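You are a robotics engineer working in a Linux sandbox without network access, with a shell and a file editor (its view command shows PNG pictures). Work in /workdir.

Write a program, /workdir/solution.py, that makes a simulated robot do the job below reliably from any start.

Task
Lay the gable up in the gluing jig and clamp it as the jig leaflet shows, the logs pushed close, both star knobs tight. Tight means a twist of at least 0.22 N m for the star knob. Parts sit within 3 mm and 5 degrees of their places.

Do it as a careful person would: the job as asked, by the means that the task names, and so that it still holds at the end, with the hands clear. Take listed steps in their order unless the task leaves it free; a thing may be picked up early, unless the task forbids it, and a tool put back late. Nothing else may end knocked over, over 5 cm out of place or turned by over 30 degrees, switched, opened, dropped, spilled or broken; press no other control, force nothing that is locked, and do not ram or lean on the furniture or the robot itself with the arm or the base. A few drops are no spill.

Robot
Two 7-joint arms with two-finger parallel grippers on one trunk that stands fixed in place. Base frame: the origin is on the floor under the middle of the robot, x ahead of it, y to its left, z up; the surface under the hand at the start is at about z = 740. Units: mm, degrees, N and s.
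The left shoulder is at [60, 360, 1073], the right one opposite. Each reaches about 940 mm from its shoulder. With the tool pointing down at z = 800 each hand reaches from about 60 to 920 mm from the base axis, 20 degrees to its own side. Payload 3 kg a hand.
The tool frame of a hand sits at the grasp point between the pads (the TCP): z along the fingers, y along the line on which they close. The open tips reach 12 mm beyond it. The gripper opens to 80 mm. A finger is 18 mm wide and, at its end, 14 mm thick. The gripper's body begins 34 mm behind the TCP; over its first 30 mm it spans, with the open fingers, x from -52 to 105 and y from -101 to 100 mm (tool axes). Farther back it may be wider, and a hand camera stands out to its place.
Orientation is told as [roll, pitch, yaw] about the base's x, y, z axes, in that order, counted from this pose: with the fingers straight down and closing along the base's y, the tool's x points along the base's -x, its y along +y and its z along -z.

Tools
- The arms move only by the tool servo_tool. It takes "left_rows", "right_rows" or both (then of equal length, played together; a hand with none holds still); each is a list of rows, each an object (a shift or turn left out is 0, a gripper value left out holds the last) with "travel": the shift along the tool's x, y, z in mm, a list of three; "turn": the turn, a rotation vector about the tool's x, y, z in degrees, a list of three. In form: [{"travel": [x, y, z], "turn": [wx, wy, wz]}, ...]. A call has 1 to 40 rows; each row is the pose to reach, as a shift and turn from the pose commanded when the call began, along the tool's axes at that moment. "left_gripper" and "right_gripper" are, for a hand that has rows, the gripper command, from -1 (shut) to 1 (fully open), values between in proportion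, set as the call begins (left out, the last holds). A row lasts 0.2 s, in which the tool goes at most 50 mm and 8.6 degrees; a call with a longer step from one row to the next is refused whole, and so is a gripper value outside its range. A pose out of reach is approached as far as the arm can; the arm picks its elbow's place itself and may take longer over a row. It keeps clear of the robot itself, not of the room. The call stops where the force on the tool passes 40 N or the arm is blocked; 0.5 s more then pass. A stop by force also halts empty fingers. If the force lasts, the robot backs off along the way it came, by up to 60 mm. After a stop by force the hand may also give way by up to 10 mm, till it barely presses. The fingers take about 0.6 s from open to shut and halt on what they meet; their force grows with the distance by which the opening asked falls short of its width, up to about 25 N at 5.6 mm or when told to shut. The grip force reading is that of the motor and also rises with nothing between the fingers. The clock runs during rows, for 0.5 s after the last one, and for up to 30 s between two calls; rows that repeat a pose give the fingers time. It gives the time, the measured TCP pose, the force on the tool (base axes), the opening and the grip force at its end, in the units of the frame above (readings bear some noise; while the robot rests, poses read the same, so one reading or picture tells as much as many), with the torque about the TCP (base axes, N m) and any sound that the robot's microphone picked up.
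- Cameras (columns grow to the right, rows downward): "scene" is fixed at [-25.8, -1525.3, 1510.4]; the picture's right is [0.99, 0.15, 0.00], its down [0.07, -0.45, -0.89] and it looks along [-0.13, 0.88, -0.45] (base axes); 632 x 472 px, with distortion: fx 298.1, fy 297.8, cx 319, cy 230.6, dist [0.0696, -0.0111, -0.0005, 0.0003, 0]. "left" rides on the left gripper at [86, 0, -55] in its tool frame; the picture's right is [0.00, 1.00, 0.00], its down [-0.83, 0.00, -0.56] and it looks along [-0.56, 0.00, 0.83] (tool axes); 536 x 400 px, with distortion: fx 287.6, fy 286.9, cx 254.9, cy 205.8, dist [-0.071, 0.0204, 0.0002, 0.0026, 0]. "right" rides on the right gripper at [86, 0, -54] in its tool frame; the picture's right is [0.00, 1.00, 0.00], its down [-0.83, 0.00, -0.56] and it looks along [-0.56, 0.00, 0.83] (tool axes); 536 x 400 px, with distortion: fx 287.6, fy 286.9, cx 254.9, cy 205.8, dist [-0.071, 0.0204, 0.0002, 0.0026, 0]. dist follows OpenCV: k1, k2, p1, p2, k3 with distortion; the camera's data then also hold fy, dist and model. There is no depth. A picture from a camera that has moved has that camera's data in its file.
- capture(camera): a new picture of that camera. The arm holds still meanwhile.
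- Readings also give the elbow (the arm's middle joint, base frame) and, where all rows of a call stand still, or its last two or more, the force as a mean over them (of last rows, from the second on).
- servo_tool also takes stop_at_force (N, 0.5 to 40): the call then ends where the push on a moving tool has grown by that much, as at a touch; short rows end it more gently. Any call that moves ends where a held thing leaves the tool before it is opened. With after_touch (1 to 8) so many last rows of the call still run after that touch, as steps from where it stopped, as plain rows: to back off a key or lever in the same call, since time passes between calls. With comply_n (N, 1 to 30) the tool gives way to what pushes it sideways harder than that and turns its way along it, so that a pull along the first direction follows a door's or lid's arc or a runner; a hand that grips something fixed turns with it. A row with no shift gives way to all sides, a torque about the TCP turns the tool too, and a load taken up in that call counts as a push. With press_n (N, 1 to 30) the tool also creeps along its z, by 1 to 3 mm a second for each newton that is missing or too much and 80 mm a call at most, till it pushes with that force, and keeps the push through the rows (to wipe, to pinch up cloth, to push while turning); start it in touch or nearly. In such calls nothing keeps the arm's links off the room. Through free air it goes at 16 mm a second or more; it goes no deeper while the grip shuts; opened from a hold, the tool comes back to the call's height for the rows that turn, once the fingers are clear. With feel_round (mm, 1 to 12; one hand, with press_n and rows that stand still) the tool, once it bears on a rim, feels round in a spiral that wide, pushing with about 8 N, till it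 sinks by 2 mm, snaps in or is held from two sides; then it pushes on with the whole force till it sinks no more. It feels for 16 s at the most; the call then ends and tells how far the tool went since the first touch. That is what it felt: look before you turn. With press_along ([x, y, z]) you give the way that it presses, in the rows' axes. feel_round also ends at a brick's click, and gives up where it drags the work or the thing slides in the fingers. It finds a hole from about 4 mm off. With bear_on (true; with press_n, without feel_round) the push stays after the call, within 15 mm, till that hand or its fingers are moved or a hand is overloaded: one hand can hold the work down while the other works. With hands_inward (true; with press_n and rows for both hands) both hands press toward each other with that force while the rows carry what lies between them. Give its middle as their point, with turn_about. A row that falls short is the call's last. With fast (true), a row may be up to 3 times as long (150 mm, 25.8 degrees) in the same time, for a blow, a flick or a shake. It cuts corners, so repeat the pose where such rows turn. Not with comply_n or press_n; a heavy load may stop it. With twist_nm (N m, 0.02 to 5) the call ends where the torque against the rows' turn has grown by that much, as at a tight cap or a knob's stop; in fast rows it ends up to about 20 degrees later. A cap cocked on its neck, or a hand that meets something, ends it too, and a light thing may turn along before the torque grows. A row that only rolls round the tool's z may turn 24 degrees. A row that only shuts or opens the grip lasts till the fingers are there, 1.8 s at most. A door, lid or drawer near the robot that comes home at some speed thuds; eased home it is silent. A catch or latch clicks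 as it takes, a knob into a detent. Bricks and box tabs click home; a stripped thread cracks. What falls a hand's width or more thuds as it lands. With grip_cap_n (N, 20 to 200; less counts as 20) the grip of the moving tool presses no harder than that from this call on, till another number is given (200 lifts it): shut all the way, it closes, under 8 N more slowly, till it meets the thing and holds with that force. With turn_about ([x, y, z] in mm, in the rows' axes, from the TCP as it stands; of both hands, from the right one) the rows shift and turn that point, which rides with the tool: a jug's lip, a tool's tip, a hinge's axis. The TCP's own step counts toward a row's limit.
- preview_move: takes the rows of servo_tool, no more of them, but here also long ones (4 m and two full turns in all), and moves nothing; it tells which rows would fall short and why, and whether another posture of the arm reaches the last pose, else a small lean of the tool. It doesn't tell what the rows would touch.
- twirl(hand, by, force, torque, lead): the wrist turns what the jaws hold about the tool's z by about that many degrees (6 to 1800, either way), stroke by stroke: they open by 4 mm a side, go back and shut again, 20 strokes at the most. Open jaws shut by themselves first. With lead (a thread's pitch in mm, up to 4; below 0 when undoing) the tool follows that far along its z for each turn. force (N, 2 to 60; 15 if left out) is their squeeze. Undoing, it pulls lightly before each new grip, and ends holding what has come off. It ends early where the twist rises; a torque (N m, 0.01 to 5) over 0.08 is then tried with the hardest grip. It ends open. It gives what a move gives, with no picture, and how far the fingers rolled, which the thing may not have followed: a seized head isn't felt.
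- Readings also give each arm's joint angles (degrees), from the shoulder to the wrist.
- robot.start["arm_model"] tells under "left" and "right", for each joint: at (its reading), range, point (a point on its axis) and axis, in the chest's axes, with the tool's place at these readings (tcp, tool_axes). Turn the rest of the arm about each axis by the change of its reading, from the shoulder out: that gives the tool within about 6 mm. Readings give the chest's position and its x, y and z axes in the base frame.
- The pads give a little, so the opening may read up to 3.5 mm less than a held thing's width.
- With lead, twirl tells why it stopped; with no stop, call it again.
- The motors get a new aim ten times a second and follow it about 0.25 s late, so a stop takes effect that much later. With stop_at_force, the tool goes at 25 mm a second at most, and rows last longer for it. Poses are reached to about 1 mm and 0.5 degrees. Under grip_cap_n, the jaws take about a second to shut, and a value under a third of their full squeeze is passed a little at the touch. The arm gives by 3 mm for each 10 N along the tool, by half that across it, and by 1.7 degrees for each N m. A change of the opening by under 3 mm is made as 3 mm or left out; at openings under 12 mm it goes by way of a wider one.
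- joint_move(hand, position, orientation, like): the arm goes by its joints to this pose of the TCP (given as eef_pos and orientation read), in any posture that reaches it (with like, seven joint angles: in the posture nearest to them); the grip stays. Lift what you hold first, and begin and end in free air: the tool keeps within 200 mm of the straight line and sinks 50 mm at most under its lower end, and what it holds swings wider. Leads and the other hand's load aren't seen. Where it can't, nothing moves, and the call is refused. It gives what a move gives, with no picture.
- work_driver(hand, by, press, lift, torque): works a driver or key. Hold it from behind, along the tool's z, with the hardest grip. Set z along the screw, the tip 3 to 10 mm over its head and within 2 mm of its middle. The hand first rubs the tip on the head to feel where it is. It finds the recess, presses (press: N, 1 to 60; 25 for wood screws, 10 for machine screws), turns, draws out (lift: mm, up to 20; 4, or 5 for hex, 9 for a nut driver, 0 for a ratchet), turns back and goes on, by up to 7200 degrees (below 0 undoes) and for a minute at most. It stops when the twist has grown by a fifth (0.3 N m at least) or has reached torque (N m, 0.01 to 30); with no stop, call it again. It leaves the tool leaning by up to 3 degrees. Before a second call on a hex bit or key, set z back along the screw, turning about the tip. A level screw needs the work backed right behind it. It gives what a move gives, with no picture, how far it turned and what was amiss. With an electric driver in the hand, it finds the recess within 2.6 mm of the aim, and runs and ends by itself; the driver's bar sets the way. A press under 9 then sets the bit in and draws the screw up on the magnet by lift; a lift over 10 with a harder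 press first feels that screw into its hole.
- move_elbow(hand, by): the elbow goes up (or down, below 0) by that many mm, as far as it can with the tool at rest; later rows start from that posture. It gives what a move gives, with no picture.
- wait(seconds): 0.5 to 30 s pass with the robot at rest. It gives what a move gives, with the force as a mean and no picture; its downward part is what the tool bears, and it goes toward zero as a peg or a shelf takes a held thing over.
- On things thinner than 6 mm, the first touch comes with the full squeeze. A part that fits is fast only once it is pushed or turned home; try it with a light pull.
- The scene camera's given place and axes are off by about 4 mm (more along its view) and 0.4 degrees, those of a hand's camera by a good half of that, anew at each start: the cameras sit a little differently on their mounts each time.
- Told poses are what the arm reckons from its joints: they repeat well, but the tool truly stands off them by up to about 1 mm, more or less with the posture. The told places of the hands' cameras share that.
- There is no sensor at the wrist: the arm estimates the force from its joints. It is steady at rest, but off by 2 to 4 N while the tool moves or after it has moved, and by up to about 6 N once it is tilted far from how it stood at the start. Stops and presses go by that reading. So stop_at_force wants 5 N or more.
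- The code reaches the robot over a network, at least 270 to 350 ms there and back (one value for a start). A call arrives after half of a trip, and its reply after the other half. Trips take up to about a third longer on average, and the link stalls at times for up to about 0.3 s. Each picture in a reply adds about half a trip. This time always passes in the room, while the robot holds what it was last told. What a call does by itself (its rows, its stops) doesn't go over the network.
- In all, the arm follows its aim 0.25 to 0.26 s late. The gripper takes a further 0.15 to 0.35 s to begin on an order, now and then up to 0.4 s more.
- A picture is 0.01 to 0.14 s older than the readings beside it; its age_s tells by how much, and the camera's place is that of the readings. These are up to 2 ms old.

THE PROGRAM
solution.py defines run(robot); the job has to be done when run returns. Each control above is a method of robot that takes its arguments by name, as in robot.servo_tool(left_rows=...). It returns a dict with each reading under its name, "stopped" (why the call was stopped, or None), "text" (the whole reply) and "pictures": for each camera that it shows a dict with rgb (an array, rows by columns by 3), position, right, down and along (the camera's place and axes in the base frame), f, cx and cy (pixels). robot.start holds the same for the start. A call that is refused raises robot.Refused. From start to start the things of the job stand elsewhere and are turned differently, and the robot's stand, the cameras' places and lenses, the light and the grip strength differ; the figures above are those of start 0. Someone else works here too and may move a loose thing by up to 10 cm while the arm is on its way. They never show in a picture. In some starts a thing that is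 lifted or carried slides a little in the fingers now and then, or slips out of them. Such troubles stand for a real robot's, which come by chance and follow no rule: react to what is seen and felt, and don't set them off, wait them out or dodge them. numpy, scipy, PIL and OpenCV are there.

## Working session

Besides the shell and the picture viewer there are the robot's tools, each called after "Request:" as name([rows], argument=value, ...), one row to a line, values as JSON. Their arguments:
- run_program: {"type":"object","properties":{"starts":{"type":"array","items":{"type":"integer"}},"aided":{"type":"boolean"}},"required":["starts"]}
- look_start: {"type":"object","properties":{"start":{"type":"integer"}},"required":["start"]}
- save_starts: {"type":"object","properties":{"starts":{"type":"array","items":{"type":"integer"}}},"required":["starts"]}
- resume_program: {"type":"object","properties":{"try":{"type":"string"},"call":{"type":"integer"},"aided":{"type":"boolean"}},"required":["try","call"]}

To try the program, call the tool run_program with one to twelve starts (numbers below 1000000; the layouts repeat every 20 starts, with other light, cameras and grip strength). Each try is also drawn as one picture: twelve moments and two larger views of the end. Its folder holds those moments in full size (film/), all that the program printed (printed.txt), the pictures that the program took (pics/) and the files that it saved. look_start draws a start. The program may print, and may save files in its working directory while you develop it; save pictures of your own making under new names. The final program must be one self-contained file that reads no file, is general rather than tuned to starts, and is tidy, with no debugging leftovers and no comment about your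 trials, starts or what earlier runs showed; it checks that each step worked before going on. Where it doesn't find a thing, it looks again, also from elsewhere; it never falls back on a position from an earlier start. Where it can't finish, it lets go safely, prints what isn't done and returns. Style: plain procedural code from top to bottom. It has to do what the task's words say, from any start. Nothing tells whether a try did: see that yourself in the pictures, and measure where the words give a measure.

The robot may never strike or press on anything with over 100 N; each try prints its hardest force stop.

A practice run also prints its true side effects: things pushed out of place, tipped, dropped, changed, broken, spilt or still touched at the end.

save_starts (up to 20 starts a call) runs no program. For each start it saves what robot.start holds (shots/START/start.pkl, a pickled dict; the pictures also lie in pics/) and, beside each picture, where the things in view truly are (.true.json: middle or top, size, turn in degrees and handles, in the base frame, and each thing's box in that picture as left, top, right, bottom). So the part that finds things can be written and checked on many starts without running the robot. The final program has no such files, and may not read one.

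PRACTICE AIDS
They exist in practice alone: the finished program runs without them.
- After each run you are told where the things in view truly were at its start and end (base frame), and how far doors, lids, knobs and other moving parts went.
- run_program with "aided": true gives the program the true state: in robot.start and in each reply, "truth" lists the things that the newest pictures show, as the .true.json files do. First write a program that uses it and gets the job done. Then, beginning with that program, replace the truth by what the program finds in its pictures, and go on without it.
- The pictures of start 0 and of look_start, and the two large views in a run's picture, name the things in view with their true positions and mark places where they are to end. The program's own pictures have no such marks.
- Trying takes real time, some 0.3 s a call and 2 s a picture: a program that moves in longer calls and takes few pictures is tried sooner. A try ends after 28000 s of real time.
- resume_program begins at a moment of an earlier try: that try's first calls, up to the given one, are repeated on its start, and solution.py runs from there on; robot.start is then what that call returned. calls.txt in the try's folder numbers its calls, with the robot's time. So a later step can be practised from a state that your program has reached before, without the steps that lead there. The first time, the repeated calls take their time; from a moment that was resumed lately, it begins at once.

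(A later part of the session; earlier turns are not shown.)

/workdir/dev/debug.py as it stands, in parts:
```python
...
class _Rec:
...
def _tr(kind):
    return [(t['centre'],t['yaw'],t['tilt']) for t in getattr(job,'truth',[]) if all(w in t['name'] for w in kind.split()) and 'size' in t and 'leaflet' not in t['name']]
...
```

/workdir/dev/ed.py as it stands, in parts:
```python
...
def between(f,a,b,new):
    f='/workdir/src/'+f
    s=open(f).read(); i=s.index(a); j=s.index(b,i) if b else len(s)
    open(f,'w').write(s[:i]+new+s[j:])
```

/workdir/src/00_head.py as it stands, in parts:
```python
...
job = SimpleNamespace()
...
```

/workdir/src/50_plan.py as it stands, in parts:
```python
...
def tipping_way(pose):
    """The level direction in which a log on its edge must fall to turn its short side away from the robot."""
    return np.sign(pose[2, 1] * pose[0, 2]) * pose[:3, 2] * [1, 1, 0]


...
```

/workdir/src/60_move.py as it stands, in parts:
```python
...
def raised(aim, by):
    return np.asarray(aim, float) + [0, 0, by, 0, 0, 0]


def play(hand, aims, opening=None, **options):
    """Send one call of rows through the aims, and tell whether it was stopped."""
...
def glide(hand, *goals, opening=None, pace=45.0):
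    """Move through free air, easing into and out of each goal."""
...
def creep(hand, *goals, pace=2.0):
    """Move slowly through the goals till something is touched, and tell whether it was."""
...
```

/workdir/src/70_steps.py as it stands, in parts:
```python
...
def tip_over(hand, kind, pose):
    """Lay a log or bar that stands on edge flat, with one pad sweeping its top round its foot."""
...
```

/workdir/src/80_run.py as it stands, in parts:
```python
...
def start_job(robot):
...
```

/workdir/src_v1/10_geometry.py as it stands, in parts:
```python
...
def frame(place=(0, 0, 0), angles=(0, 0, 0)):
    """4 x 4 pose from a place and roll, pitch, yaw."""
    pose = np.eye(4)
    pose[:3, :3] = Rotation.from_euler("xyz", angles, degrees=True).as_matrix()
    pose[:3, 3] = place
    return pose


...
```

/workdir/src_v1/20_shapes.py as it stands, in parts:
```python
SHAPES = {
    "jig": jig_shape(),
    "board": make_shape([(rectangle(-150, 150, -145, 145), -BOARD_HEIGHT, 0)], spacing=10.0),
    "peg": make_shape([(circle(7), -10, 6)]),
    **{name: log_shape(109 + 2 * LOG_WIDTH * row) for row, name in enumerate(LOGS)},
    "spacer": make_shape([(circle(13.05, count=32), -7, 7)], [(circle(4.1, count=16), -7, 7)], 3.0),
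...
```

```bash
cd /workdir && cat src/20_shapes.py src/30_fit.py src/40_find.py
```

```text
SHAPES = {
    "jig": jig_shape(),
    "board": make_shape([(rectangle(-150, 150, -145, 145), -BOARD_HEIGHT, 0)], spacing=10.0),
    "peg": make_shape([(circle(7), -10, 6)]),
    **{name: log_shape(109 + 2 * LOG_WIDTH * row) for row, name in enumerate(LOGS)},
    "spacer": make_shape([(circle(13.05, count=32), -7, 7)], [(circle(4.1, count=16), -7, 7)], 3.0),
    "bar": make_shape([(rectangle(-81.8, 81.8, -10.75, 10.75), -6, 6)],
                      [(circle(4.7, x, count=16), -6, 6) for x in (26, 68)], 5.0),
    "washer": make_shape([(circle(12.1, count=32), -1.5, 1.5)], [(circle(4.5, count=16), -1.5, 1.5)]),
    "knob": make_shape([(circle(16.95, lobes=1.9, count=48), -2, 10.3), (circle(9.4), -10.5, -2)],
                       [(circle(4.7, count=20), -10.5, 10.3)], 3.0),
}

# The leaflet's steps: each part and its place in the jig.
STEPS = [(name, frame((FENCE_X - LOG_WIDTH * (row + 0.5), 0, 7), (0, 0, -90))) for row, name in enumerate(LOGS)]
STEPS += [(kind, frame((x, y, z))) for kind, x, z in
          (("spacer", PIN_X, 7), ("bar", STUD_X - 26, 20), ("washer", STUD_X, 27.5), ("knob", STUD_X, 39.5))
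          for y in (POST_Y, -POST_Y)]
# ---------------------------------------------------------------- fitting shapes to pictures

def make_view(picture, hand, tool, opening):
    """A picture with all that is needed to compare shapes with it."""
    camera = np.eye(4)
    camera[:3, :3] = Rotation.from_matrix(np.array([picture[k] for k in ("right", "down", "along")]).T).as_matrix()
    camera[:3, 3] = picture["position"]
    raw = np.asarray(picture["rgb"], np.float32)
    image = cv2.GaussianBlur(raw, (0, 0), 0.8)
    slope = np.abs(cv2.Sobel(image, cv2.CV_32F, 1, 1, ksize=3)).mean(axis=2)
    back = inverse(tool)
    return {"hand": hand, "camera": camera, "tool": tool, "opening": opening, "image": image,
            "noise": 0.15 + 0.25 * float(np.median(slope)),
            "lens": (picture["f"], picture.get("fy", picture["f"]), picture["cx"], picture["cy"],
                     *picture.get("dist", (0, 0, 0, 0, 0))),
            "fingers": [convex(piece) @ back for piece in finger_corners(opening, 1.0)]}


def camera_of(view):
    """The camera's true pose: the told one, corrected for how it sits on its mount."""
    return view["camera"] @ job.mount[view["hand"]]


def pixels(view, local):
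    """Picture coordinates of points given in the camera's frame."""
    fx, fy, cx, cy, k1, k2, p1, p2, k3 = view["lens"]
    depth = np.maximum(local[..., 2], 1.0)
    x, y = np.clip(local[..., 0] / depth, -1.5, 1.5), np.clip(local[..., 1] / depth, -1.5, 1.5)
    r = x * x + y * y
    gain = 1 + r * (k1 + r * (k2 + r * k3))
    return np.stack([fx * (x * gain + 2 * p1 * x * y + p2 * (r + 2 * x * x)) + cx,
                     fy * (y * gain + p1 * (r + 2 * y * y) + 2 * p2 * x * y) + cy], axis=-1)


def project(view, points):
    return pixels(view, apply(inverse(camera_of(view)), points))


def in_picture(view, at, margin=3):
    height, width = view["image"].shape[:2]
    return np.all((at > margin) & (at < [width - 1 - margin, height - 1 - margin]), axis=-1)


def sample(image, at):
    at = at.astype(np.float32)
    return cv2.remap(image, at[..., 0], at[..., 1], cv2.INTER_LINEAR, borderMode=cv2.BORDER_REPLICATE)


def hidden_by(planes, points, eye):
    """Which points have the convex solid between them and the eye."""
    near = points @ planes[:, :3].T + planes[:, 3]
    far = planes[:, :3] @ eye + planes[:, 3]
    crossing = near / np.where(np.abs(near - far) < 1e-9, 1e-9, near - far)
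    enters = np.where(near > 0, np.where(far < near, crossing, 9.0), 0.0).max(axis=1)
    leaves = np.where((near <= 0) & (far > 0), crossing, 1.0).min(axis=1)
    return leaves - enters > 0.004


def solids_of(things):
    return [planes @ inverse(thing.pose) for thing in things for planes in SHAPES[thing.kind]["solids"]]


def visible_edges(view, kind, pose, others=()):
    """Indices of the shape's edge samples that this view can show."""
    shape = SHAPES[kind]
    eye = camera_of(view)[:3, 3]
    local_eye = apply(inverse(pose), eye)
    sight = local_eye - shape["points"]
    sight /= np.linalg.norm(sight, axis=1)[:, None]
    a, b = (shape["face_a"] * sight).sum(axis=1), (shape["face_b"] * sight).sum(axis=1)
    shown = np.where(shape["smooth"], a * b < 0, (a > 0.1) | (b > 0.1))
    points = apply(pose, shape["points"])
    index = np.flatnonzero(shown & in_picture(view, project(view, points)))
    if len(shape["solids"]) > 1:
        for owner, planes in enumerate(shape["solids"]):
            index = index[(shape["owner"][index] == owner) | ~hidden_by(planes, shape["points"][index], local_eye)]
    for planes in list(others) + view["fingers"]:
        index = index[~hidden_by(planes, points[index], eye)]
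    return index


def find_edges(view, at, normal, span):
    """How far along each normal the picture has its edge, and how sure that is (0 to 1)."""
    offsets = np.arange(-np.ceil(span) - 3, np.ceil(span) + 4)
    line = at[:, None] + offsets[None, :, None] * normal[:, None]
    tangent = (normal[:, ::-1] * [1, -1])[:, None]
    left, middle, right = (sample(view["image"], line + shift * tangent) for shift in (-1.3, 0, 1.3))
    profile = (left + middle + right) / 3
    slope = np.linalg.norm(profile[:, 2:] - profile[:, :-2], axis=2) / 2
    askew = np.linalg.norm(right - left, axis=2)[:, 1:-1] / 2.6
    before, peak, after = slope[:, 1:-3], slope[:, 2:-2], slope[:, 3:-1]
    floor = np.minimum(slope[:, :-4], slope[:, 4:])
    clear = np.maximum(peak - floor, 0) / (view["noise"] + 0.01 * profile[:, 3:-3].mean(axis=2))
    sure = (peak >= before) * (peak > after) * clear ** 2 / (clear ** 2 + 4) * np.exp(-4 * (askew[:, 2:-2] / (peak + 1e-6)) ** 2)
    where = offsets[3:-3] + 0.5 * (before - after) / np.minimum(before - 2 * peak + after, -1e-6)
    best = np.argmax(sure * np.log(2 + clear) * np.exp(-np.minimum((where / span) ** 2, 50)), axis=1)
    rows = np.arange(len(at))
    return np.clip(where[rows, best], -span - 1, span + 1), sure[rows, best]


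def edge_terms(view, kind, pose, index, span):
    """Misses of the edge samples, their sureness, and their change with a step of the camera."""
    shape = SHAPES[kind]
    to_camera = inverse(camera_of(view)) @ pose
    local = apply(to_camera, shape["points"][index])
    moved = pixels(view, local + 0.1 * np.r_[np.zeros((1, 3)), np.eye(3)][:, None])
    change = np.moveaxis(moved[1:] - moved[0], 0, 2) * 10
    tangent = np.einsum("nij,nj->ni", change, shape["tangents"][index] @ to_camera[:3, :3].T)
    normal = tangent[:, ::-1] * [1, -1] / (np.linalg.norm(tangent, axis=1)[:, None] + 1e-9)
    miss, sure = find_edges(view, moved[0], normal, span)
    pull = np.einsum("ni,nij->nj", normal, change)
    return miss, sure, local, pull, to_camera


def fit(views, kind, start, slack, others=(), spans=(6, 6, 4, 4, 2.5, 2.5, 1.5), axes=None, mount_slack=None):
    """Fit a shape's pose to the edges in the views, searching so many pixels (spans) in turn.

    slack is how far the pose may plausibly be from start, along and about the given axes
    (the base's if none). With mount_slack the camera's seat on its mount is fitted as well."""
    hand = views[0]["hand"]
    pivot = np.eye(4) if axes is None else axes.copy()
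    pivot[:3, 3] = start[:3, 3]
    prior = 1 / np.r_[slack, np.full(6, 1e-6) if mount_slack is None else mount_slack] ** 2
    total, pose, mount = np.zeros(12), start, job.mount[hand]
    for count, span in enumerate(spans):
        if count % 2 == 0:
            shown = [visible_edges(view, kind, pose, others) for view in views]
        matrix, vector = np.diag(prior), -prior * total
        for view, index in zip(views, shown):
            if len(index) < 8:
                continue
            miss, sure, local, pull, to_camera = edge_terms(view, kind, pose, index, span)
            turn = camera_of(view)[:3, :3].T @ pivot[:3, :3]
            lever = np.radians(np.cross(local - to_camera[:3, 3], pull))
            rows = np.c_[pull @ turn, lever @ turn, -pull, -np.radians(np.cross(local, pull))]
            weight = sure / (1 + (2.5 * miss / span) ** 2) ** 2
            matrix += rows.T @ (rows * weight[:, None])
            vector += rows.T @ (weight * miss)
        total += np.linalg.solve(matrix, vector)
        pose = pivot @ stepped(total[:6]) @ inverse(pivot) @ start
        if mount_slack is not None:
            job.mount[hand] = mount @ stepped(total[6:])
    return pose


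def support(views, kind, pose, others=(), whole=False):
    """The share of a shape's edges that the views bear out; with whole, its weakest side counts too."""
    shape = SHAPES[kind]
    seen, expected = np.zeros((2, len(shape["points"])))
    for view in views:
        index = visible_edges(view, kind, pose, others)
        if len(index) >= 8:
            miss, sure = edge_terms(view, kind, pose, index, 1.5)[:2]
            seen[index] += sure * np.exp(-0.5 * (miss / 0.9) ** 2) * shape["weight"][index]
            expected[index] += shape["weight"][index]
    share = seen.sum() / max(expected.sum(), 25)
    if whole and (not shape["round"] or abs(pose[2, 2]) < 0.6):
        if shape["round"]:
            crosswise, lengthwise = shape["tangents"][:, 2] > 0.9, np.cross(pose[2, :3], [0, 0, 1])
        else:
            crosswise, lengthwise = np.abs(shape["tangents"][:, 0]) < 0.9, [1, 0, 0]
        groups = [~crosswise] + [crosswise & (side * shape["points"] @ lengthwise > 0) for side in (-1, 1)]
        share = np.sqrt(share * min(seen[group].sum() / max(expected[group].sum(), 4) for group in groups))
    return share


def best_fit(views, kind, starts, slack, others=(), whole=False, **options):
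    """The best of the fits from several starting poses, as a thing with a kind, pose and score."""
    poses = [fit(views, kind, start, slack, others, **options) for start in starts]
    scores = [support(views, kind, pose, others, whole) for pose in poses]
    return SimpleNamespace(kind=kind, pose=poses[np.argmax(scores)], score=max(scores), views=views)
# ---------------------------------------------------------------- finding things

def grid(step):
    """The x and y of a map of the work area: x grows along its rows, y down its columns."""
    return np.meshgrid(np.arange(MAP_X[0], MAP_X[1], step), np.arange(MAP_Y[0], MAP_Y[1], step))


def height_map(things, margin=0):
    """The height of the table and the things on it, mm by mm, with each widened by margin."""
    heights = np.full(grid(1.0)[0].shape, job.table_z, np.float32)
    pieces = [apply(thing.pose, piece) for thing in things for piece in SHAPES[thing.kind]["pieces"]]
    for corners in sorted(pieces, key=lambda piece: piece[:, 2].max()):
        hull = cv2.convexHull(np.round((corners[:, :2] - [MAP_X[0], MAP_Y[0]]) * 16).astype(np.int32))
        cv2.fillConvexPoly(heights, hull, float(corners[:, 2].max()), shift=4)
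    return cv2.dilate(heights, cv2.getStructuringElement(cv2.MORPH_ELLIPSE, (2 * margin + 1,) * 2))


def height_at(heights, points):
    cells = np.clip(np.round(points[:, :2] - [MAP_X[0], MAP_Y[0]]).astype(int), 0, np.array(heights.shape[::-1]) - 1)
    return heights[cells[:, 1], cells[:, 0]]


def placed_things():
    return [SimpleNamespace(kind=STEPS[step][0], pose=job.jig @ place) for step, place in job.placed.items()]


def all_things(but=None):
    things = [SimpleNamespace(kind="jig", pose=job.jig)] + list(job.boards.values()) + job.pegs
    return things + placed_things() + [part for part in job.loose if part is not but]


def top_view(view, height, depth=MAP_X):
    """The slopes of the picture's log colours as laid on a level plane, and where it shows that."""
    x, y = grid(2.0)
    at = project(view, np.dstack([x, y, np.full_like(x, height)]))
    free = np.ones(view["image"].shape[:2], np.uint8)
    for piece in finger_corners(view["opening"], 3.0):
        cv2.fillConvexPoly(free, cv2.convexHull(project(view, apply(view["tool"], piece)).astype(np.int32)), 0)
    colours = cv2.GaussianBlur(sample(np.log(view["image"] + 4), at), (0, 0), 1.0)
    shown = in_picture(view, at, 5) & (sample(free, at) > 0) & (x > depth[0]) & (x < depth[1])
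    return np.array(np.gradient(colours, axis=(1, 0))), shown


def outline_stamp(outline, yaw):
    """The slopes round a turned outline on the map, with its ends as strong as its sides."""
    half = int(np.linalg.norm(outline, axis=1).max() / 2) + 6
    turn = frame(angles=(0, 0, yaw))[:2, :2]
    area = np.zeros((2 * half + 1, 2 * half + 1), np.uint8)
    cv2.fillPoly(area, [np.round((outline @ turn.T / 2 + half) * 16).astype(np.int32)], 255, shift=4)
    slopes = np.dstack(np.gradient(cv2.GaussianBlur(area.astype(np.float32), (0, 0), 1.2), axis=(1, 0))) @ turn
    return np.float32(slopes / np.abs(slopes).sum(axis=(0, 1)) / 2 @ turn.T)


def spot(top_views, kind, count, known=()):
    """The likeliest places [x, y, yaw] of a thing's outline in the top views, apart from known things."""
    seen = sum(shown.astype(np.float32) for _, shown in top_views)
    left, top, width, height = cv2.boundingRect((seen > 0).astype(np.uint8))
    box = np.s_[..., top:top + height, left:left + width]
    taken = (height_map(known, 2)[::2, ::2] > job.table_z + 1)[box]
    field = 0
    for slopes, shown in top_views:
        slope = (slopes @ np.float32(CONTRAST[kind]))[box]
        field = field + slope * shown[box] / np.sqrt((slope ** 2).sum(axis=0) + 0.003) / np.maximum(seen[box], 1)
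    outline = SHAPES[kind]["outline"]
    radius = np.linalg.norm(outline, axis=1).max()
    if SHAPES[kind]["round"]:
        outline, yaws = circle(radius), [0]
    else:
        yaws = np.arange(0, 360 if kind in LOGS else 180, 360 / radius)
    stamps = [(outline_stamp(outline, yaw), yaw) for yaw in yaws]
    if kind in LOGS + ("bar",):
        on_its_edge = rectangle(outline[:, 0].min(), outline[:, 0].max(), -8, 8)
        stamps += [(0.9 * outline_stamp(on_its_edge, yaw), yaw) for yaw in yaws if yaw < 180]
    best, best_yaw = np.zeros((2, height, width), np.float32)
    for stamp, yaw in stamps:
        match = sum(cv2.filter2D(field[k], -1, stamp[..., k], borderType=cv2.BORDER_CONSTANT) for k in (0, 1))
        match = np.abs(match) if kind == "washer" else match
        best_yaw[match > best] = yaw
        best = np.maximum(best, match)
    best[taken] = 0
    x, y = (values[box] for values in grid(2.0))
    places = []
    while len(places) < count and best.max() > 0.25:
        peak = np.unravel_index(np.argmax(best), best.shape)
        places.append((x[peak], y[peak], best_yaw[peak]))
        best[np.hypot(x - x[peak], y - y[peak]) < 22] = 0
    return places


def attitudes(kind, yaw, by_a_step):
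    """How a part may lie: flat, and otherwise. Only by a step can it lean."""
    turns = [frame(angles=(0, 0, turn)) for turn in {"bar": (0, 180), "knob": (0, 30)}.get(kind, (0,))]
    if SHAPES[kind]["round"]:
        tilts = {"spacer": [90], "knob": [39, 90, 180], "washer": []}[kind] + [22] * by_a_step
        tipped = [(0, tilt, way) for tilt in tilts for way in range(0, 360, 360 if tilt == 180 else 45)]
    else:
        tipped = [(roll, 0, yaw) for roll in [-90, 90] + [-30, 0, 30] * by_a_step]
    return ([frame(angles=(0, 0, yaw)) @ turn for turn in turns],
            [frame(angles=angles) @ turn for angles in tipped for turn in turns])


def identify(views, kind, x, y, yaw, heights):
    """The pose in which a part near x, y best explains the views."""
    shape = SHAPES[kind]
    under = height_at(heights, apply(frame((x, y, 0), (0, 0, yaw)), shape["points"] * [1.05, 1.3, 1]))
    by_a_step = int(np.ptp(under) > 3)
    levels = set(np.percentile(under, (0, 50, 100), method="nearest"))
    levels |= {level + PEG_HEIGHT for level in levels if kind == "washer"}
    flat, tipped = attitudes(kind, yaw, by_a_step)
    parts = []
    for turned, level in [(turned, level) for turned in flat for level in levels] + [(t, None) for t in tipped]:
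        start = frame((x, y, (level or np.mean(under)) - apply(turned, shape["corners"])[:, 2].min())) @ turned
        slack = [5, 5, 0.7, 0.4, 0.4, 8] if level else [5, 5, 4, 12, 12, 12]
        part = best_fit(views, kind, [start], slack, whole=True, spans=(8, 8, 5, 4, 2.5, 2.5, 1.5))
        if level or by_a_step or tilt_of(part.pose) > 30:
            part.score *= resting_well(part, heights) * (1.0 if level else 0.9 if tilt_of(part.pose) < 55 else 0.85)
            parts.append(part)
    return max(parts, key=lambda part: part.score)


def resting_well(part, heights):
    """1 for a part that lies on what is under it; less as it sinks into that or floats."""
    points = apply(part.pose, SHAPES[part.kind]["points"])
    gaps = points[:, 2] - height_at(heights, points)
    floats = gaps.min() - (PEG_HEIGHT + 3) * (part.kind == "washer")
    return np.exp(-(max(-np.percentile(gaps, 10) - 3, floats - 3, 0) / 4) ** 2)


def identify_again(views, part):
    """Try all the ways a part may lie once more, now centred on it."""
    heights = height_map(all_things(but=part))
    again = identify(views, part.kind, *part.pose[:2, 3], yaw_of(part.pose), heights)
    same = best_fit(views, part.kind, [part.pose], slack_of(part), whole=True)
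    same.score *= 0.9 * resting_well(same, heights)
    return max(again, same, key=lambda part: part.score)


def slack_of(part):
    """How far a closer look may shift and turn a part that has been found."""
    return [3, 3, 0.7, 0.3, 0.3, 4] if tilt_of(part.pose) < 2 else [3, 3, 3, 6, 6, 6]


def tint(views, kind, pose, inset):
    """The log of red over blue where the views show a thing, a little inside its edges."""
    colours = [np.ones((1, 3))]
    for view in views:
        points = SHAPES[kind]["points"][visible_edges(view, kind, pose)] * inset
        if len(points):
            colours.append(sample(view["image"], project(view, apply(pose, points))[None])[0])
    red, _, blue = np.log(np.vstack(colours) + 4).T
    return np.median(red - blue)


def likeness(views, kind, pose):
    """1 where the views show the right colour for a part at this pose, less where they do not."""
    off = tint(views, kind, pose, 0.7) - job.jig_tint[views[0]["hand"]] - TINT[kind]
    return np.exp(-(max(abs(off) - 0.3, 0) / 0.25) ** 2)


def find_parts(views, kinds):
    """Add the loose parts of these kinds that the views show to those that are known."""
    level = job.table_z + 21
    tops = [top_view(view, level, job.jig[0, 3] + np.array([-270, 195])) for view in views]
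    for kind in kinds:
        missing = (sum(name == kind and step not in job.placed for step, (name, _) in enumerate(STEPS))
                   - sum(part.kind == kind for part in job.loose))
        if missing <= 0:
            continue
        heights = height_map(all_things())
        known = job.loose + [thing for thing in placed_things() if thing.kind == kind or kind in LOGS]
        parts = []
        for x, y, yaw in spot(tops, kind, missing + 9, known):
            if sum(part.score > FOUND[kind] + 0.2 for part in parts) >= missing:
                break
            if likeness(views, kind, frame((x, y, level - 7), (0, 0, yaw))) < 0.3:
                continue
            part = identify(views, kind, x, y, yaw, heights)
            if part.score > 0.6 * FOUND[kind]:
                part = identify_again(views, part)
                part.score *= likeness(views, kind, part.pose) * 0.85 ** times_doubted(part)
                parts = [other for other in parts if distance(other, part) > 15 or other.score > part.score]
                if part.score > FOUND[kind] and all(distance(other, part) > 15 for other in parts + job.loose):
                    parts.append(part)
        job.loose += sorted(parts, key=lambda part: -part.score)[:missing]


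def distance(thing, other):
    return np.linalg.norm(thing.pose[:2, 3] - other.pose[:2, 3])


def times_doubted(part):
    """How often a closer look has failed to show such a part at this place."""
    return sum(other.kind == part.kind and distance(other, part) < 6 for other in job.doubted)


def find_board(views, side):
    """Note the board on that side of the jig, if the views show it."""
    tops = [top_view(view, job.table_z + BOARD_HEIGHT) for view in views]
    starts = [frame((x, y, job.table_z + BOARD_HEIGHT), (0, 0, yaw + turn))
              for x, y, yaw in spot(tops, "board", 1) for turn in (0, 90)]
    if starts:
        board = best_fit(views, "board", starts, [5, 5, 0.5, 0.1, 0.1, 3])
        if board.score > 0.25:
            job.boards[side] = board
```

```bash
cd /workdir && cat dev/debug.py dev/lib.py dev/calls.py dev/build.py; ls runs | tail -30; ls runs/010_start136 runs/010_start136/pics | head -40
```

```text
# ======================= DEBUG =======================
import pickle, time, functools
_LOG = []
def _six(p): return np.round(np.r_[p[:3,3],Rotation.from_matrix(p[:3,:3]).as_euler('xyz',degrees=True)],1).tolist()
def _say(*a):
    with open('trace.txt','a') as f: print('%4.0f #%d'%(job.reply['t'],len(_LOG)),*[np.round(x,1).tolist() if isinstance(x,np.ndarray) else (round(float(x),2) if isinstance(x,(float,np.floating)) else x) for x in a],file=f)
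class _Rec:
    def __init__(s,r): s.r=r; s.start=r.start; s.Refused=r.Refused
    def __getattr__(s,n):
        def f(**kw):
            r=getattr(s.r,n)(**kw); _LOG.append(n)
            with open('calls.pkl','ab') as fh: pickle.dump((n,kw,dict(r)),fh)
            if r.get('stopped') or n=='twirl':
                h=kw.get('hand') or ('left' if 'left_rows' in kw else 'right')
                _say('   stop',n,r[h+'_eef_pos'],'F',r[h+'_contact_force'],'w',r[h+'_gripper_width'],(r.get('stopped') or '')[:110],[l for l in r['text'].split('\n') if l.startswith(('stops','fingers','sound','heard'))])
            elif 'out of reach' in r.get('text',''): _say('   SHORT',[l for l in r['text'].split('\n') if 'out of reach' in l])
            elif 'sound' in r.get('text',''): _say('   sound',[l for l in r['text'].split('\n') if 'sound' in l])
            if r.get('truth'): job.truth=r['truth']
            return r
        return f
def _tr(kind):
    return [(t['centre'],t['yaw'],t['tilt']) for t in getattr(job,'truth',[]) if all(w in t['name'] for w in kind.split()) and 'size' in t and 'leaflet' not in t['name']]
def _wrap(name,after):
    g=globals()[name]
    def f(*a,**k):
        try: r=g(*a,**k)
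        except Mishap as e:
            if not hasattr(e,'said'): e.said=1; _say('MISHAP in',name,e)
            raise
        after(r,*a); return r
    globals()[name]=f
_wrap('find_jig',lambda r,h:_say('jig',_six(job.jig)))
_wrap('calibrate',lambda r,h:_say('cal',h,_six(job.jig),_six(job.mount[h])))
_wrap('find_parts',lambda r,*a:_say('  loose',' | '.join('%s %s %.2f'%(p.kind.split()[0],np.round(_six(p.pose)).astype(int).tolist(),p.score) for p in job.loose).replace(', ',',')))
_wrap('look_closer',lambda r,h,p:_say('closer',p.kind,_six(p.pose),p.score,_tr(p.kind)))
_wrap('plan_grasp',lambda r,p,*a:_say('grasp',p.kind,r.hand,r.aim,'open',r.opening,'cost',r.cost,'shallow'*bool(r.shallow)) if len(a)>1 and r else None)
_wrap('take',lambda r,s:_say('TOOK',job.held.kind,_six(job.held.pose),'w',job.held.width))
_wrap('look_at_held',lambda r,h:_say('held',_six(job.held.pose),'world',_six(r['tool']@job.held.pose),_tr(job.held.kind)))
_wrap('follow_jig',lambda r,*a:_say('  jig',_six(job.jig),_tr('jig')))
_wrap('misplacement',lambda r,v,s:_say('CHECK',STEPS[s][0],*r))
_wrap('thread_on',lambda r,h,s,a:_say('thread',r,told_aim(h),a))
_wrap('set_aside',lambda r,h:_say('ASIDE',[(p.kind,_six(p.pose),round(p.score,2)) for p in job.loose[-1:]]))
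_wrap('plan_drag',lambda r,p:_say('DRAG',p.kind,*r))
_wrap('unwind',lambda r,h:_say('UNWOUND',job.reply[h+'_joint angles']))
_wrap('push_again',lambda r,h,s:_say('PUSHED AGAIN',s))
_wrap('tighten_again',lambda r,h,s:_say('TIGHTENED AGAIN',s))
for _n in ('put','check','recover','do_next_step'): _wrap(_n,lambda *a:None)
_bf=best_fit
def best_fit(views,kind,starts,*a,**k):
    r=_bf(views,kind,starts,*a,**k)
    if len(views)==1: _say('     fit',kind,len(starts),r.score,'moved',r.pose[:3,3]-starts[0][:3,3])
    return r
_run=run
def run(robot):
    with open('calls.pkl','wb') as fh: pickle.dump(dict(robot.start),fh)
    open('trace.txt','w').close()
    _run(_Rec(robot)); _say('END cpu',time.process_time())
import glob,pickle,sys,os
import numpy as np, cv2
for _f in sorted(glob.glob('/workdir/src/[0-8]*.py')):
    exec(compile(open(_f).read(),_f,'exec'))
if 'job' not in globals(): job=SimpleNamespace()
job.mount={'left':np.eye(4),'right':np.eye(4)}
def load(n): return pickle.load(open(n,'rb'))
def save(n,im): cv2.imwrite(n,np.ascontiguousarray(np.asarray(im)[:,:,::-1]))
def gam(im,g=0.6): return (255*(np.clip(im,0,255)/255.)**g).astype(np.uint8)
def V(path,hand=None):
    p=load(path); hand=hand or ('right' if 'right' in os.path.basename(path) else 'left')
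    v=make_view(p,hand,tool_frame(p['tool']),p['width']); v['truth']=p.get('truth'); v['name']=path; return v
def draw(view,items,scale=2,crop=None,others=(),g=0.6):
    im=cv2.resize(gam(view['image'],g),None,fx=scale,fy=scale,interpolation=cv2.INTER_CUBIC)
    for kind,pose in items:
        idx=visible_edges(view,kind,pose,others)
        for u in project(view,apply(pose,SHAPES[kind]['points'][idx])):
            u=(u+.5)*scale-.5; cv2.circle(im,(int(round(u[0])),int(round(u[1]))),0 if scale<3 else 1,(0,255,0),-1)
    if crop:
        u=(project(view,items[0][1][:3,3])+.5)*scale-.5; im=cv2.getRectSubPix(im,crop,(float(round(u[0])),float(round(u[1]))))
    return im[::-1,::-1].copy()
def six(p): return np.round(np.r_[p[:3,3],Rotation.from_matrix(p[:3,:3]).as_euler('xyz',degrees=True)],2)
np.set_printoptions(suppress=True,linewidth=200)
sys.path.insert(0,'/workdir/dev')
from calls import records
def run_views(run,upto=10**9):
    """call number -> view, for the captures of a run (with the truth that came with them)."""
    out={}
    for i,r in enumerate(records(run+'/calls.pkl')):
        if i>upto: break
        if i==0: job.reply=r; continue
        n,kw,rep=r
        if n=='capture':
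            h=kw['camera']; v=make_view(rep['pictures'][h],h,tool_frame(told_aim(h)),opening_of(h)); v['truth']=rep.get('truth'); v['name']=(run,i); out[i]=v
        elif 'left_eef_pos' in rep: job.reply=rep
    return out
def run_state(run):
    import re
    job.jig_level={}
    for l in open(run+'/trace.txt'):
        m=re.search(r' cal (\w+) (\[.*?\]) (\[.*?\])',l)
        if m:
            j,mt=eval(m[2]),eval(m[3]); job.mount[m[1]]=frame(mt[:3],mt[3:]); job.jig=frame(j[:3],j[3:]); job.jig_level[m[1]]=j[2]
    job.table_z=np.mean(list(job.jig_level.values()))-21
    job.bench=np.r_[job.jig[:2,3]-[150,0],job.table_z]
    job.boards, job.pegs, job.loose, job.placed = {}, [], [], {}
    job.failed_grasps, job.doubted = [], []
import pickle,sys
import numpy as np
def records(path):
    with open(path,'rb') as f:
        while True:
            try: yield pickle.load(f)
            except EOFError: return
if __name__=='__main__':
    want=set()
    for a in sys.argv[2:]:
        if '-' in a: lo,hi=a.split('-'); want|=set(range(int(lo),int(hi)+1))
        else: want.add(int(a))
    for i,r in enumerate(records(sys.argv[1]+'/calls.pkl')):
        if i in want:
            n,kw,rep=r
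            h=kw.get('hand') or kw.get('camera') or ('left' if 'left_rows' in kw else 'right')
            rows=kw.get(h+'_rows')
            print('#%d'%i,n,h,{k:v for k,v in kw.items() if 'rows' not in k}, (len(rows),np.round(rows[-1]['travel'],1).tolist(),np.round(rows[-1]['turn'],1).tolist()) if rows else '')
            other='right' if h=='left' else 'left'
            print('   ',' | '.join(l for l in rep['text'].split('\n') if not l.startswith((other,'chest','truth')) and 'moment' not in l)[:900])
        if i>max(want): break
import glob,sys
s='\n\n'.join(open(f).read().rstrip('\n')+'\n' for f in sorted(glob.glob('/workdir/src/*.py')))
if 'final' not in sys.argv: s+=open('/workdir/dev/debug.py').read()
for a in sys.argv[1:]:
    if a.endswith('.py'): s+='\n'+open(a).read()
compile(s,'solution.py','exec'); open('/workdir/solution.py','w').write(s); print(s.count('\n'),'lines')
002_start1
003_start0
004_start9
005_start9
006_start9
007_start9
008_start0
008_start18
008_start23
008_start24
008_start32
008_start33
008_start34
008_start36
009_start100
009_start104
009_start105
009_start109
009_start111
009_start116
010_start123
010_start125
010_start126
010_start128
010_start133
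010_start134
010_start136
010_start139
runs/010_start136:
calls.pkl
calls.txt
film
film.png
pics
printed.txt
solution.py
trace.txt

runs/010_start136/pics:
000_left.json
000_left.png
000_right.json
000_right.png
000_scene.json
000_scene.png
004_right.json
004_right.png
006_right.json
006_right.png
009_right.json
009_right.png
011_right.json
011_right.png
014_right.json
014_right.png
019_left.json
019_left.png
021_left.json
021_left.png
024_left.json
024_left.png
026_left.json
026_left.png
029_left.json
029_left.png
031_left.json
031_left.png
034_left.json
```

```bash
cd /workdir && sed -n 1,40p runs/010_start136/trace.txt | cut -c1-260; python dev/calls.py runs/010_start136 36-50 | cut -c1-520; grep -i "peak" runs/010_start136/printed.txt | head
```

```text
   6 #3      fit jig 6 0.63 moved [1.8, -0.5, -0.7]
   6 #3 jig [619.8, -34.5, 761.0, 0.0, 0.0, -0.2]
  22 #11 cal right [619.8, -30.5, 760.7, -0.0, 0.1, 0.0] [1.6, -1.2, -1.9, -0.1, 0.3, -0.1]
  46 #20 cal left [620.1, -30.0, 761.8, -0.1, 0.1, 0.2] [1.0, 1.1, 3.9, -0.3, 0.1, 0.1]
  62 #28   loose eaves [625,271,757,0,0,-90] 0.73 | lower [495,287,757,0,0,-90] 0.83 | upper [690,263,757,0,0,-90] 0.63 | peak [418,277,752,92,-1,72] 0.58
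  73 #32 closer peak log [417.7, 277.0, 750.5, 88.0, -0.2, 72.0] 0.58 [([417.0, 277.0, 750.0], -108.0, 90)]
  73 #32 grasp peak log left [412.8, 262.8, 758.4, -2.0, -0.2, 72.0] open 28.0 cost 16.25 
  78 #34      fit peak log 1 0.82 moved [-0.7, -1.0, 1.7]
  78 #34 grasp peak log left [412.7, 262.9, 758.7, -1.6, -0.1, 71.9] open 28.0 cost 16.24 
  86 #38 TOOK peak log [-15.1, 0.0, 8.2, -90.0, 0.1, 180.0] w 14.0
  93 #40    stop servo_tool [450.3, -19.4, 759.1] F [-0.3, -0.8, 1.2] w 14.0 stopped in row 12 (left hand): the force on the tool changed by as much as was asked; the commanded pose now l []
 115 #49   loose peak [519,-32,777,59,-7,95] 0.48
 115 #49 ASIDE [('peak log', [519.3, -32.0, 777.3, 59.0, -7.3, 94.7], np.float64(0.48))]
 130 #54 MISHAP in look_closer the peak log is no longer where it was
 149 #63   loose eaves [625,271,757,0,0,-90] 0.66 | lower [495,287,757,0,0,-90] 0.88 | upper [690,263,757,0,0,-90] 0.60
 169 #71   loose eaves [625,271,757,0,0,-90] 0.66 | lower [495,287,757,0,0,-90] 0.88 | upper [690,263,757,0,0,-90] 0.60 | peak [458,-35,750,90,0,90] 0.60
 199 #76 closer peak log [457.4, -34.7, 749.5, 89.4, 0.2, 89.8] 0.68 [([458.0, -35.0, 750.0], 90.0, 90)]
 199 #76 grasp peak log right [457.3, -34.6, 757.5, -0.6, 0.2, 89.8] open 28.0 cost 15.84 
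 205 #78      fit peak log 1 0.84 moved [0.3, 0.3, 0.8]
 205 #78 grasp peak log right [457.5, -34.6, 757.2, -0.4, 0.2, 89.9] open 28.0 cost 15.84 
 213 #82 TOOK peak log [-0.3, 0.0, 7.7, -90.0, 0.1, -180.0] w 14.0
 238 #93   loose peak [520,-31,774,59,-1,91] 0.44
 238 #93 ASIDE [('peak log', [520.0, -30.8, 774.0, 58.6, -1.2, 90.9], np.float64(0.44))]
 255 #98 MISHAP in look_closer the peak log is no longer where it was
 266 #106   loose eaves [625,271,757,0,0,-90] 0.69 | lower [495,287,757,0,0,-90] 0.89 | upper [690,263,757,0,0,-90] 0.63
 285 #114   loose eaves [625,271,757,0,0,-90] 0.69 | lower [495,287,757,0,0,-90] 0.89 | upper [690,263,757,0,0,-90] 0.63 | peak [458,-35,751,90,0,91] 0.63 | knob [477,-203,756,64,49,-21] 0.32
 314 #119 closer peak log [457.4, -35.0, 749.8, 89.1, 0.2, 90.1] 0.66 [([458.0, -35.0, 750.0], 90.0, 90)]
 314 #119 grasp peak log right [457.3, -35.0, 757.8, -0.9, 0.2, 90.1] open 28.0 cost 15.85 
 320 #121      fit peak log 1 0.84 moved [0.5, 0.5, 0.4]
 320 #121 grasp peak log right [457.7, -34.9, 757.3, -0.4, 0.0, 90.4] open 28.0 cost 15.84 
 328 #125 TOOK peak log [0.1, 0.0, 8.2, -90.0, 0.1, 180.0] w 14.0
 353 #136   loose peak [520,-30,774,59,-4,92] 0.37
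 353 #136 ASIDE [('peak log', [520.1, -30.3, 773.8, 58.9, -3.9, 92.5], np.float64(0.37))]
 360 #140 MISHAP in look_closer the peak log is no longer where it was
 379 #149   loose eaves [625,271,757,0,0,-90] 0.68 | lower [495,287,757,0,0,-90] 0.86 | upper [690,263,757,0,0,-90] 0.60
 398 #157   loose eaves [625,271,757,0,0,-90] 0.68 | lower [495,287,757,0,0,-90] 0.86 | upper [690,263,757,0,0,-90] 0.60 | peak [456,-35,751,90,0,90] 0.59
 424 #162 closer peak log [455.8, -34.4, 749.6, 89.4, 0.1, 90.1] 0.67 [([456.0, -34.0, 750.0], 90.0, 90)]
 424 #162 grasp peak log right [455.8, -34.4, 757.6, -0.6, 0.1, 90.1] open 28.0 cost 15.84 
 430 #164      fit peak log 1 0.82 moved [0.2, 0.2, -0.1]
 430 #164 grasp peak log right [456.0, -34.4, 757.3, -0.4, -0.1, 90.3] open 28.0 cost 15.84 
#36 servo_tool left {'stop_at_force': 7.0} (11, [0.1, 0.0, 25.9], [0.0, -0.0, 0.0])
    t: 83.0 | left_eef_pos: [412.7, 262.9, 759.0] | left_orientation: [-1.5, 0.0, 71.9] | left_contact_force: [-0.7, 0.4, 1.1] | left_gripper_width: 28.0 | left_gripper_force: 0.1 | left_joint angles: [10.2, 19.0, 0.9, 159.1, -17.6, 0.4, 100.6] | left_elbow: [237.9, 327.0, 1345.1] | left joints allow a turn about the tool's z of: [350.0, -80.0]
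#37 servo_tool left {'left_gripper': -1.0} (1, [0.0, 0.0, 0.0], [-0.0, 0.0, -0.0])
    t: 84.2 | left_eef_pos: [412.5, 262.9, 759.0] | left_orientation: [-1.4, 0.0, 71.9] | left_contact_force: [-0.7, 0.3, 1.1] | left_mean force: [-0.72, 0.36, 1.1] | left_gripper_width: 14.0 | left_gripper_force: 24.7 | left_joint angles: [10.2, 19.0, 0.9, 159.1, -17.6, 0.4, 100.6] | left_elbow: [237.9, 327.0, 1345.1] | left joints allow a turn about the tool's z of: [350.0, -80.0]
#38 servo_tool left {} (4, [-0.0, 0.0, -25.0], [0.0, 0.0, 0.0])
    t: 85.8 | left_eef_pos: [412.7, 262.9, 783.8] | left_orientation: [-1.4, 0.0, 71.9] | left_contact_force: [0.7, 0.6, -2.4] | left_gripper_width: 14.0 | left_gripper_force: 25.7 | left_joint angles: [5.5, 13.3, 6.0, 160.8, -15.3, 4.7, 98.5] | left_elbow: [211.0, 336.9, 1361.9] | left joints allow a turn about the tool's z of: [350.0, -80.0]
#39 servo_tool left {} (29, [256.8, -123.8, -6.6], [-0.2, 2.1, 161.9])
    t: 92.6 | left_eef_pos: [450.2, -19.7, 792.4] | left_orientation: [0.2, 0.0, -89.6] | left_contact_force: [0.3, -1.2, -0.2] | left_gripper_width: 14.0 | left_gripper_force: 24.7 | left_joint angles: [11.7, 32.7, 29.8, 125.7, -33.6, 29.3, -22.1] | left_elbow: [278.0, 273.1, 1299.8] | left joints allow a turn about the tool's z of: [200.0, -200.0]
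#40 servo_tool left {'stop_at_force': 7.0} (12, [0.1, -0.1, 34.8], [0.0, -0.0, 0.1])
    t: 96.1 | left_eef_pos: [450.3, -19.4, 759.1] | left_orientation: [0.1, 0.0, -90.1] | left_contact_force: [-0.3, -0.8, 1.2] | left_gripper_width: 14.0 | left_gripper_force: 25.4 | left_joint angles: [14.5, 37.2, 26.2, 124.0, -37.0, 26.5, -20.2] | left_elbow: [293.1, 261.8, 1280.1] | left joints allow a turn about the tool's z of: [210.0, -200.0] | stopped in row 12 (left hand): the force on the tool changed by as much as was asked; the commanded pose now lies on the row's line, as far along as the tool got
#41 servo_tool left {'left_gripper': -0.30000000000000004} (1, [0.0, 0.0, 0.0], [0.0, 0.0, -0.0])
    t: 97.5 | left_eef_pos: [450.3, -19.4, 759.1] | left_orientation: [0.1, 0.0, -90.1] | left_contact_force: [-0.4, -0.8, 1.2] | left_mean force: [-0.33, -0.83, 1.26] | left_gripper_width: 28.0 | left_gripper_force: 0.1 | left_joint angles: [14.5, 37.2, 26.2, 123.9, -37.0, 26.5, -20.2] | left_elbow: [293.1, 261.8, 1280.1] | left joints allow a turn about the tool's z of: [210.0, -200.0]
#42 servo_tool left {} (3, [0.0, 0.0, -22.0], [0.0, 0.0, -0.0])
    t: 99.0 | left_eef_pos: [449.9, -19.9, 781.4] | left_orientation: [0.2, 0.0, -90.1] | left_contact_force: [-0.4, 1.8, -0.2] | left_gripper_width: 28.0 | left_gripper_force: 0.0 | left_joint angles: [12.7, 34.1, 28.6, 125.2, -34.7, 28.3, -21.8] | left_elbow: [282.8, 268.8, 1294.1] | left joints allow a turn about the tool's z of: [200.0, -200.0]
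#43 servo_tool left {'left_gripper': -0.15000000000000002} (2, [-15.0, 6.1, -6.6], [0.1, -0.0, 0.0])
    t: 100.7 | left_eef_pos: [456.2, -34.3, 787.9] | left_orientation: [0.1, 0.0, -90.1] | left_contact_force: [-0.3, 1.8, -0.9] | left_gripper_width: 33.9 | left_gripper_force: 0.0 | left_joint angles: [13.4, 35.0, 29.2, 122.5, -33.7, 30.4, -22.2] | left_elbow: [283.9, 265.0, 1290.9] | left joints allow a turn about the tool's z of: [200.0, -200.0]
#44 servo_tool left {'stop_at_force': 7.0} (25, [-0.0, 24.4, 15.7], [0.0, -0.0, 0.0])
    t: 106.6 | left_eef_pos: [480.4, -34.6, 771.8] | left_orientation: [0.1, 0.0, -90.1] | left_contact_force: [-0.9, -0.5, 2.7] | left_gripper_width: 33.9 | left_gripper_force: 0.0 | left_joint angles: [13.9, 38.9, 27.5, 118.0, -34.5, 31.0, -23.7] | left_elbow: [298.9, 262.1, 1273.1] | left joints allow a turn about the tool's z of: [200.0, -200.0]
#45 servo_tool left {} (3, [0.0, 0.0, -22.0], [0.0, 0.0, 0.0])
    t: 108.0 | left_eef_pos: [480.8, -34.5, 793.8] | left_orientation: [0.2, 0.0, -90.1] | left_contact_force: [-0.9, 0.8, -1.0] | left_gripper_width: 33.9 | left_gripper_force: 0.0 | left_joint angles: [12.5, 36.2, 29.3, 118.9, -32.6, 32.7, -25.0] | left_elbow: [290.0, 268.0, 1286.1] | left joints allow a turn about the tool's z of: [200.0, -200.0]
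#46 servo_tool left {'left_gripper': 1.0} (17, [-55.0, -6.4, -81.5], [11.8, 11.8, -89.5])
    t: 112.2 | left_eef_pos: [474.2, -90.2, 875.8] | left_orientation: [0.0, 15.3, 0.0] | left_contact_force: [-0.4, -0.6, -0.5] | left_gripper_width: 79.8 | left_gripper_force: 0.0 | left_joint angles: [23.9, 32.8, 23.3, 104.0, -2.0, 56.4, 46.2] | left_elbow: [262.0, 235.1, 1296.9] | left joints allow a turn about the tool's z of: [290.0, -80.0]
#47 capture left {'camera': 'left'} 
    taken
#48 servo_tool left {'left_gripper': 1.0} (6, [-0.0, 110.1, 0.1], [-0.0, -0.1, 0.0])
    t: 115.0 | left_eef_pos: [474.1, 20.8, 875.6] | left_orientation: [-0.1, 15.2, -0.1] | left_contact_force: [-1.5, -0.1, 1.0] | left_gripper_width: 79.8 | left_gripper_force: 0.0 | left_joint angles: [15.0, 21.8, 22.5, 120.8, 1.2, 51.2, 36.0] | left_elbow: [233.1, 281.1, 1337.9] | left joints allow a turn about the tool's z of: [280.0, -90.0]
#49 capture left {'camera': 'left'} 
    taken
#50 servo_tool left {'left_gripper': 1.0} (21, [149.4, 739.3, -192.6], [2.6, -14.9, -19.9])
    t: 122.5 | left_eef_pos: [378.6, 759.5, 1101.1] | left_orientation: [0.0, 0.1, 19.9] | left_contact_force: [-2.3, -0.3, -0.8] | left_gripper_width: 79.8 | left_gripper_force: 0.2 | left_joint angles: [-27.7, -8.1, -22.8, 122.6, -3.5, 65.0, -28.8] | left_elbow: [72.1, 403.1, 1397.0] | left joints allow a turn about the tool's z of: [180.0, -150.0]
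Setback: the peak log is no longer where it was
Setback: the peak log is no longer where it was
Setback: the peak log is no longer where it was
Setback: the peak log is no longer where it was
Not done: peak log, upper log, lower log, eaves log, spacer, spacer, bar, bar, washer, washer, knob, knob
```

```bash
cd /workdir && sed -n 28,60p runs/010_start136/calls.txt | cut -c1-200
```

```text
28 61.8 s capture
29 70.4 s servo_tool
30 70.8 s capture
31 73.0 s servo_tool
32 73.3 s capture
33 77.9 s servo_tool
34 78.2 s capture
35 79.9 s servo_tool
36 83.0 s servo_tool
37 84.2 s servo_tool
38 85.8 s servo_tool
39 92.6 s servo_tool
40 96.1 s servo_tool
41 97.5 s servo_tool
42 99.0 s servo_tool
43 100.7 s servo_tool
44 106.6 s servo_tool
45 108.0 s servo_tool
46 112.2 s servo_tool
47 112.6 s capture
48 115.0 s servo_tool
49 115.3 s capture
50 122.5 s servo_tool
51 127.1 s servo_tool
52 127.4 s capture
53 129.7 s servo_tool
54 130.0 s capture
55 136.3 s servo_tool
56 140.5 s servo_tool
57 140.9 s capture
58 143.3 s servo_tool
59 143.6 s capture
60 146.2 s servo_tool
```

```bash
cd /workdir && cat dev/ed.py && python - <<'E'
import sys; sys.path.insert(0,'dev')
from ed import *
between('70_steps.py','def tip_over','# ---------------------------------------------------------------- putting it in the jig','''def tip_over(hand, kind, pose):
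    """Lay a log or bar that stands on edge flat: a fingertip bears on its top and rolls it round its foot."""
    height, thickness = np.ptp(SHAPES[kind]["outline"][:, 1]), np.ptp(SHAPES[kind]["span"])
    forward, opening, overlap = np.r_[tipping_way(pose), 0, 0, 0], 56, 3.5
    on_top = np.r_[pose[:2, 3], job.table_z + height + 12, 0, 0, job.aim[hand][5]]
    on_top += forward * (thickness / 2 - overlap - opening / 2)
    glide(hand, raised(on_top, 10), opening=opening, pace=15)
    creep(hand, raised(on_top, -3), pace=1.5)
    arc = [raised(job.aim[hand], height * (np.cos(angle) - 1) + overlap * np.sin(angle) - 1.5)
           + forward * (height * np.sin(angle) + overlap * (1 - np.cos(angle)))
           for angle in np.radians(np.arange(0, 50, 4))]
    play(hand, arc + [arc[-1] + forward * ahead for ahead in (3, 6, 9, 12)])
    glide(hand, raised(job.aim[hand], 25), pace=12)


''')
E
cat > dev/x_tip.py <<'E'
def run(robot):
    with open('calls.pkl','wb') as fh: pickle.dump(dict(robot.start),fh)
    open('trace.txt','w').close()
    start_job(_Rec(robot))
    job.table_z=740.25
    job.hand='left'
    pose=frame((450.2,-34.3,750),(90,0,90))
    if tipping_way(pose)[0]<0: pose=frame((450.2,-34.3,750),(-90,0,-90))
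    print(tipping_way(pose))
    import builtins
    globals()['tipping_way']=lambda p: np.array([1.,0,0])
    job.robot.capture(camera='left'); print(_tr('peak log'))
    tip_over('left','peak log',pose)
    job.robot.capture(camera='left'); print(_tr('peak log'))
E
python dev/build.py dev/x_tip.py
```

```text
def sub(f,a,b,n=1):
    f='/workdir/src/'+f if not f.startswith('/') else f
    s=open(f).read(); assert s.count(a)==n,(f,a,s.count(a))
    open(f,'w').write(s.replace(a,b))
def between(f,a,b,new):
    f='/workdir/src/'+f
    s=open(f).read(); i=s.index(a); j=s.index(b,i) if b else len(s)
    open(f,'w').write(s[:i]+new+s[j:])
1456 lines
```

Request:
resume_program(try="010_start136", call=42, aided=true)

```text
start 136: the program ran to its end; ended at 110 s after 6 calls; force stops 0; side effects: none; picture: runs/011_start136/film.png
truly, at the start (base frame, mm): eaves mitered log middle [625.0, 271.0, 756.0], turned -90.0 degrees; lower mitered log middle [495.0, 287.0, 756.0], turned -90.0 degrees; upper mitered log middle [690.0, 263.0, 756.0], turned -90.0 degrees; peak mitered log middle [417.0, 277.0, 750.0], turned -108.0 degrees; heel spacer middle [640.0, -401.0, 756.0], turned 98.0 degrees; clamping bar middle [486.0, -281.0, 755.0], turned 92.0 degrees; thick washer middle [626.0, -253.0, 758.0], turned -92.0 degrees; heel spacer middle [689.0, -473.0, 756.0], turned -118.0 degrees; clamping bar middle [552.0, -439.0, 755.0], turned 107.0 degrees; thick washer middle [623.0, -323.0, 758.0], turned -92.0 degrees; star knob middle [691.0, -269.0, 759.0], turned -116.0 degrees; star knob middle [742.0, -413.0, 759.0], turned 40.0 degrees; gable stock board middle [600.0, 275.0, 744.0], turned -90.0 degrees; clamp board middle [603.0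, -343.0, 751.0], turned -92.0 degrees; gluing jig middle [620.0, -30.0, 771.0], turned -90.0 degrees; jig leaflet middle [885.0, 20.0, 873.0], turned -90.0 degrees
truly, at the end (base frame, mm): lower mitered log middle [495.0, 287.0, 756.0], turned -90.0 degrees; upper mitered log middle [690.0, 263.0, 756.0], turned -90.0 degrees; peak mitered log middle [458.0, -35.0, 747.0], turned 90.0 degrees; heel spacer middle [640.0, -401.0, 756.0], turned 98.0 degrees; clamping bar middle [486.0, -281.0, 755.0], turned 92.0 degrees; heel spacer middle [689.0, -473.0, 756.0], turned -118.0 degrees; clamping bar middle [552.0, -439.0, 755.0], turned 107.0 degrees; star knob middle [691.0, -269.0, 759.0], turned -116.0 degrees; star knob middle [742.0, -413.0, 759.0], turned 40.0 degrees; gluing jig middle [620.0, -30.0, 771.0], turned -90.0 degrees; gable stock board middle [600.0, 275.0, 744.0], turned -90.0 degrees; clamp board middle [603.0, -343.0, 751.0], turned -92.0 degrees; jig leaflet middle [885.0, 20.0, 873.0], turned -90.0 degrees
[ 1.00000000e+00 -2.22044605e-16  0.00000000e+00]
[([450.0, -35.0, 750.0], 90.0, 90)]
[([458.0, -35.0, 747.0], 90.0, 180)]
```

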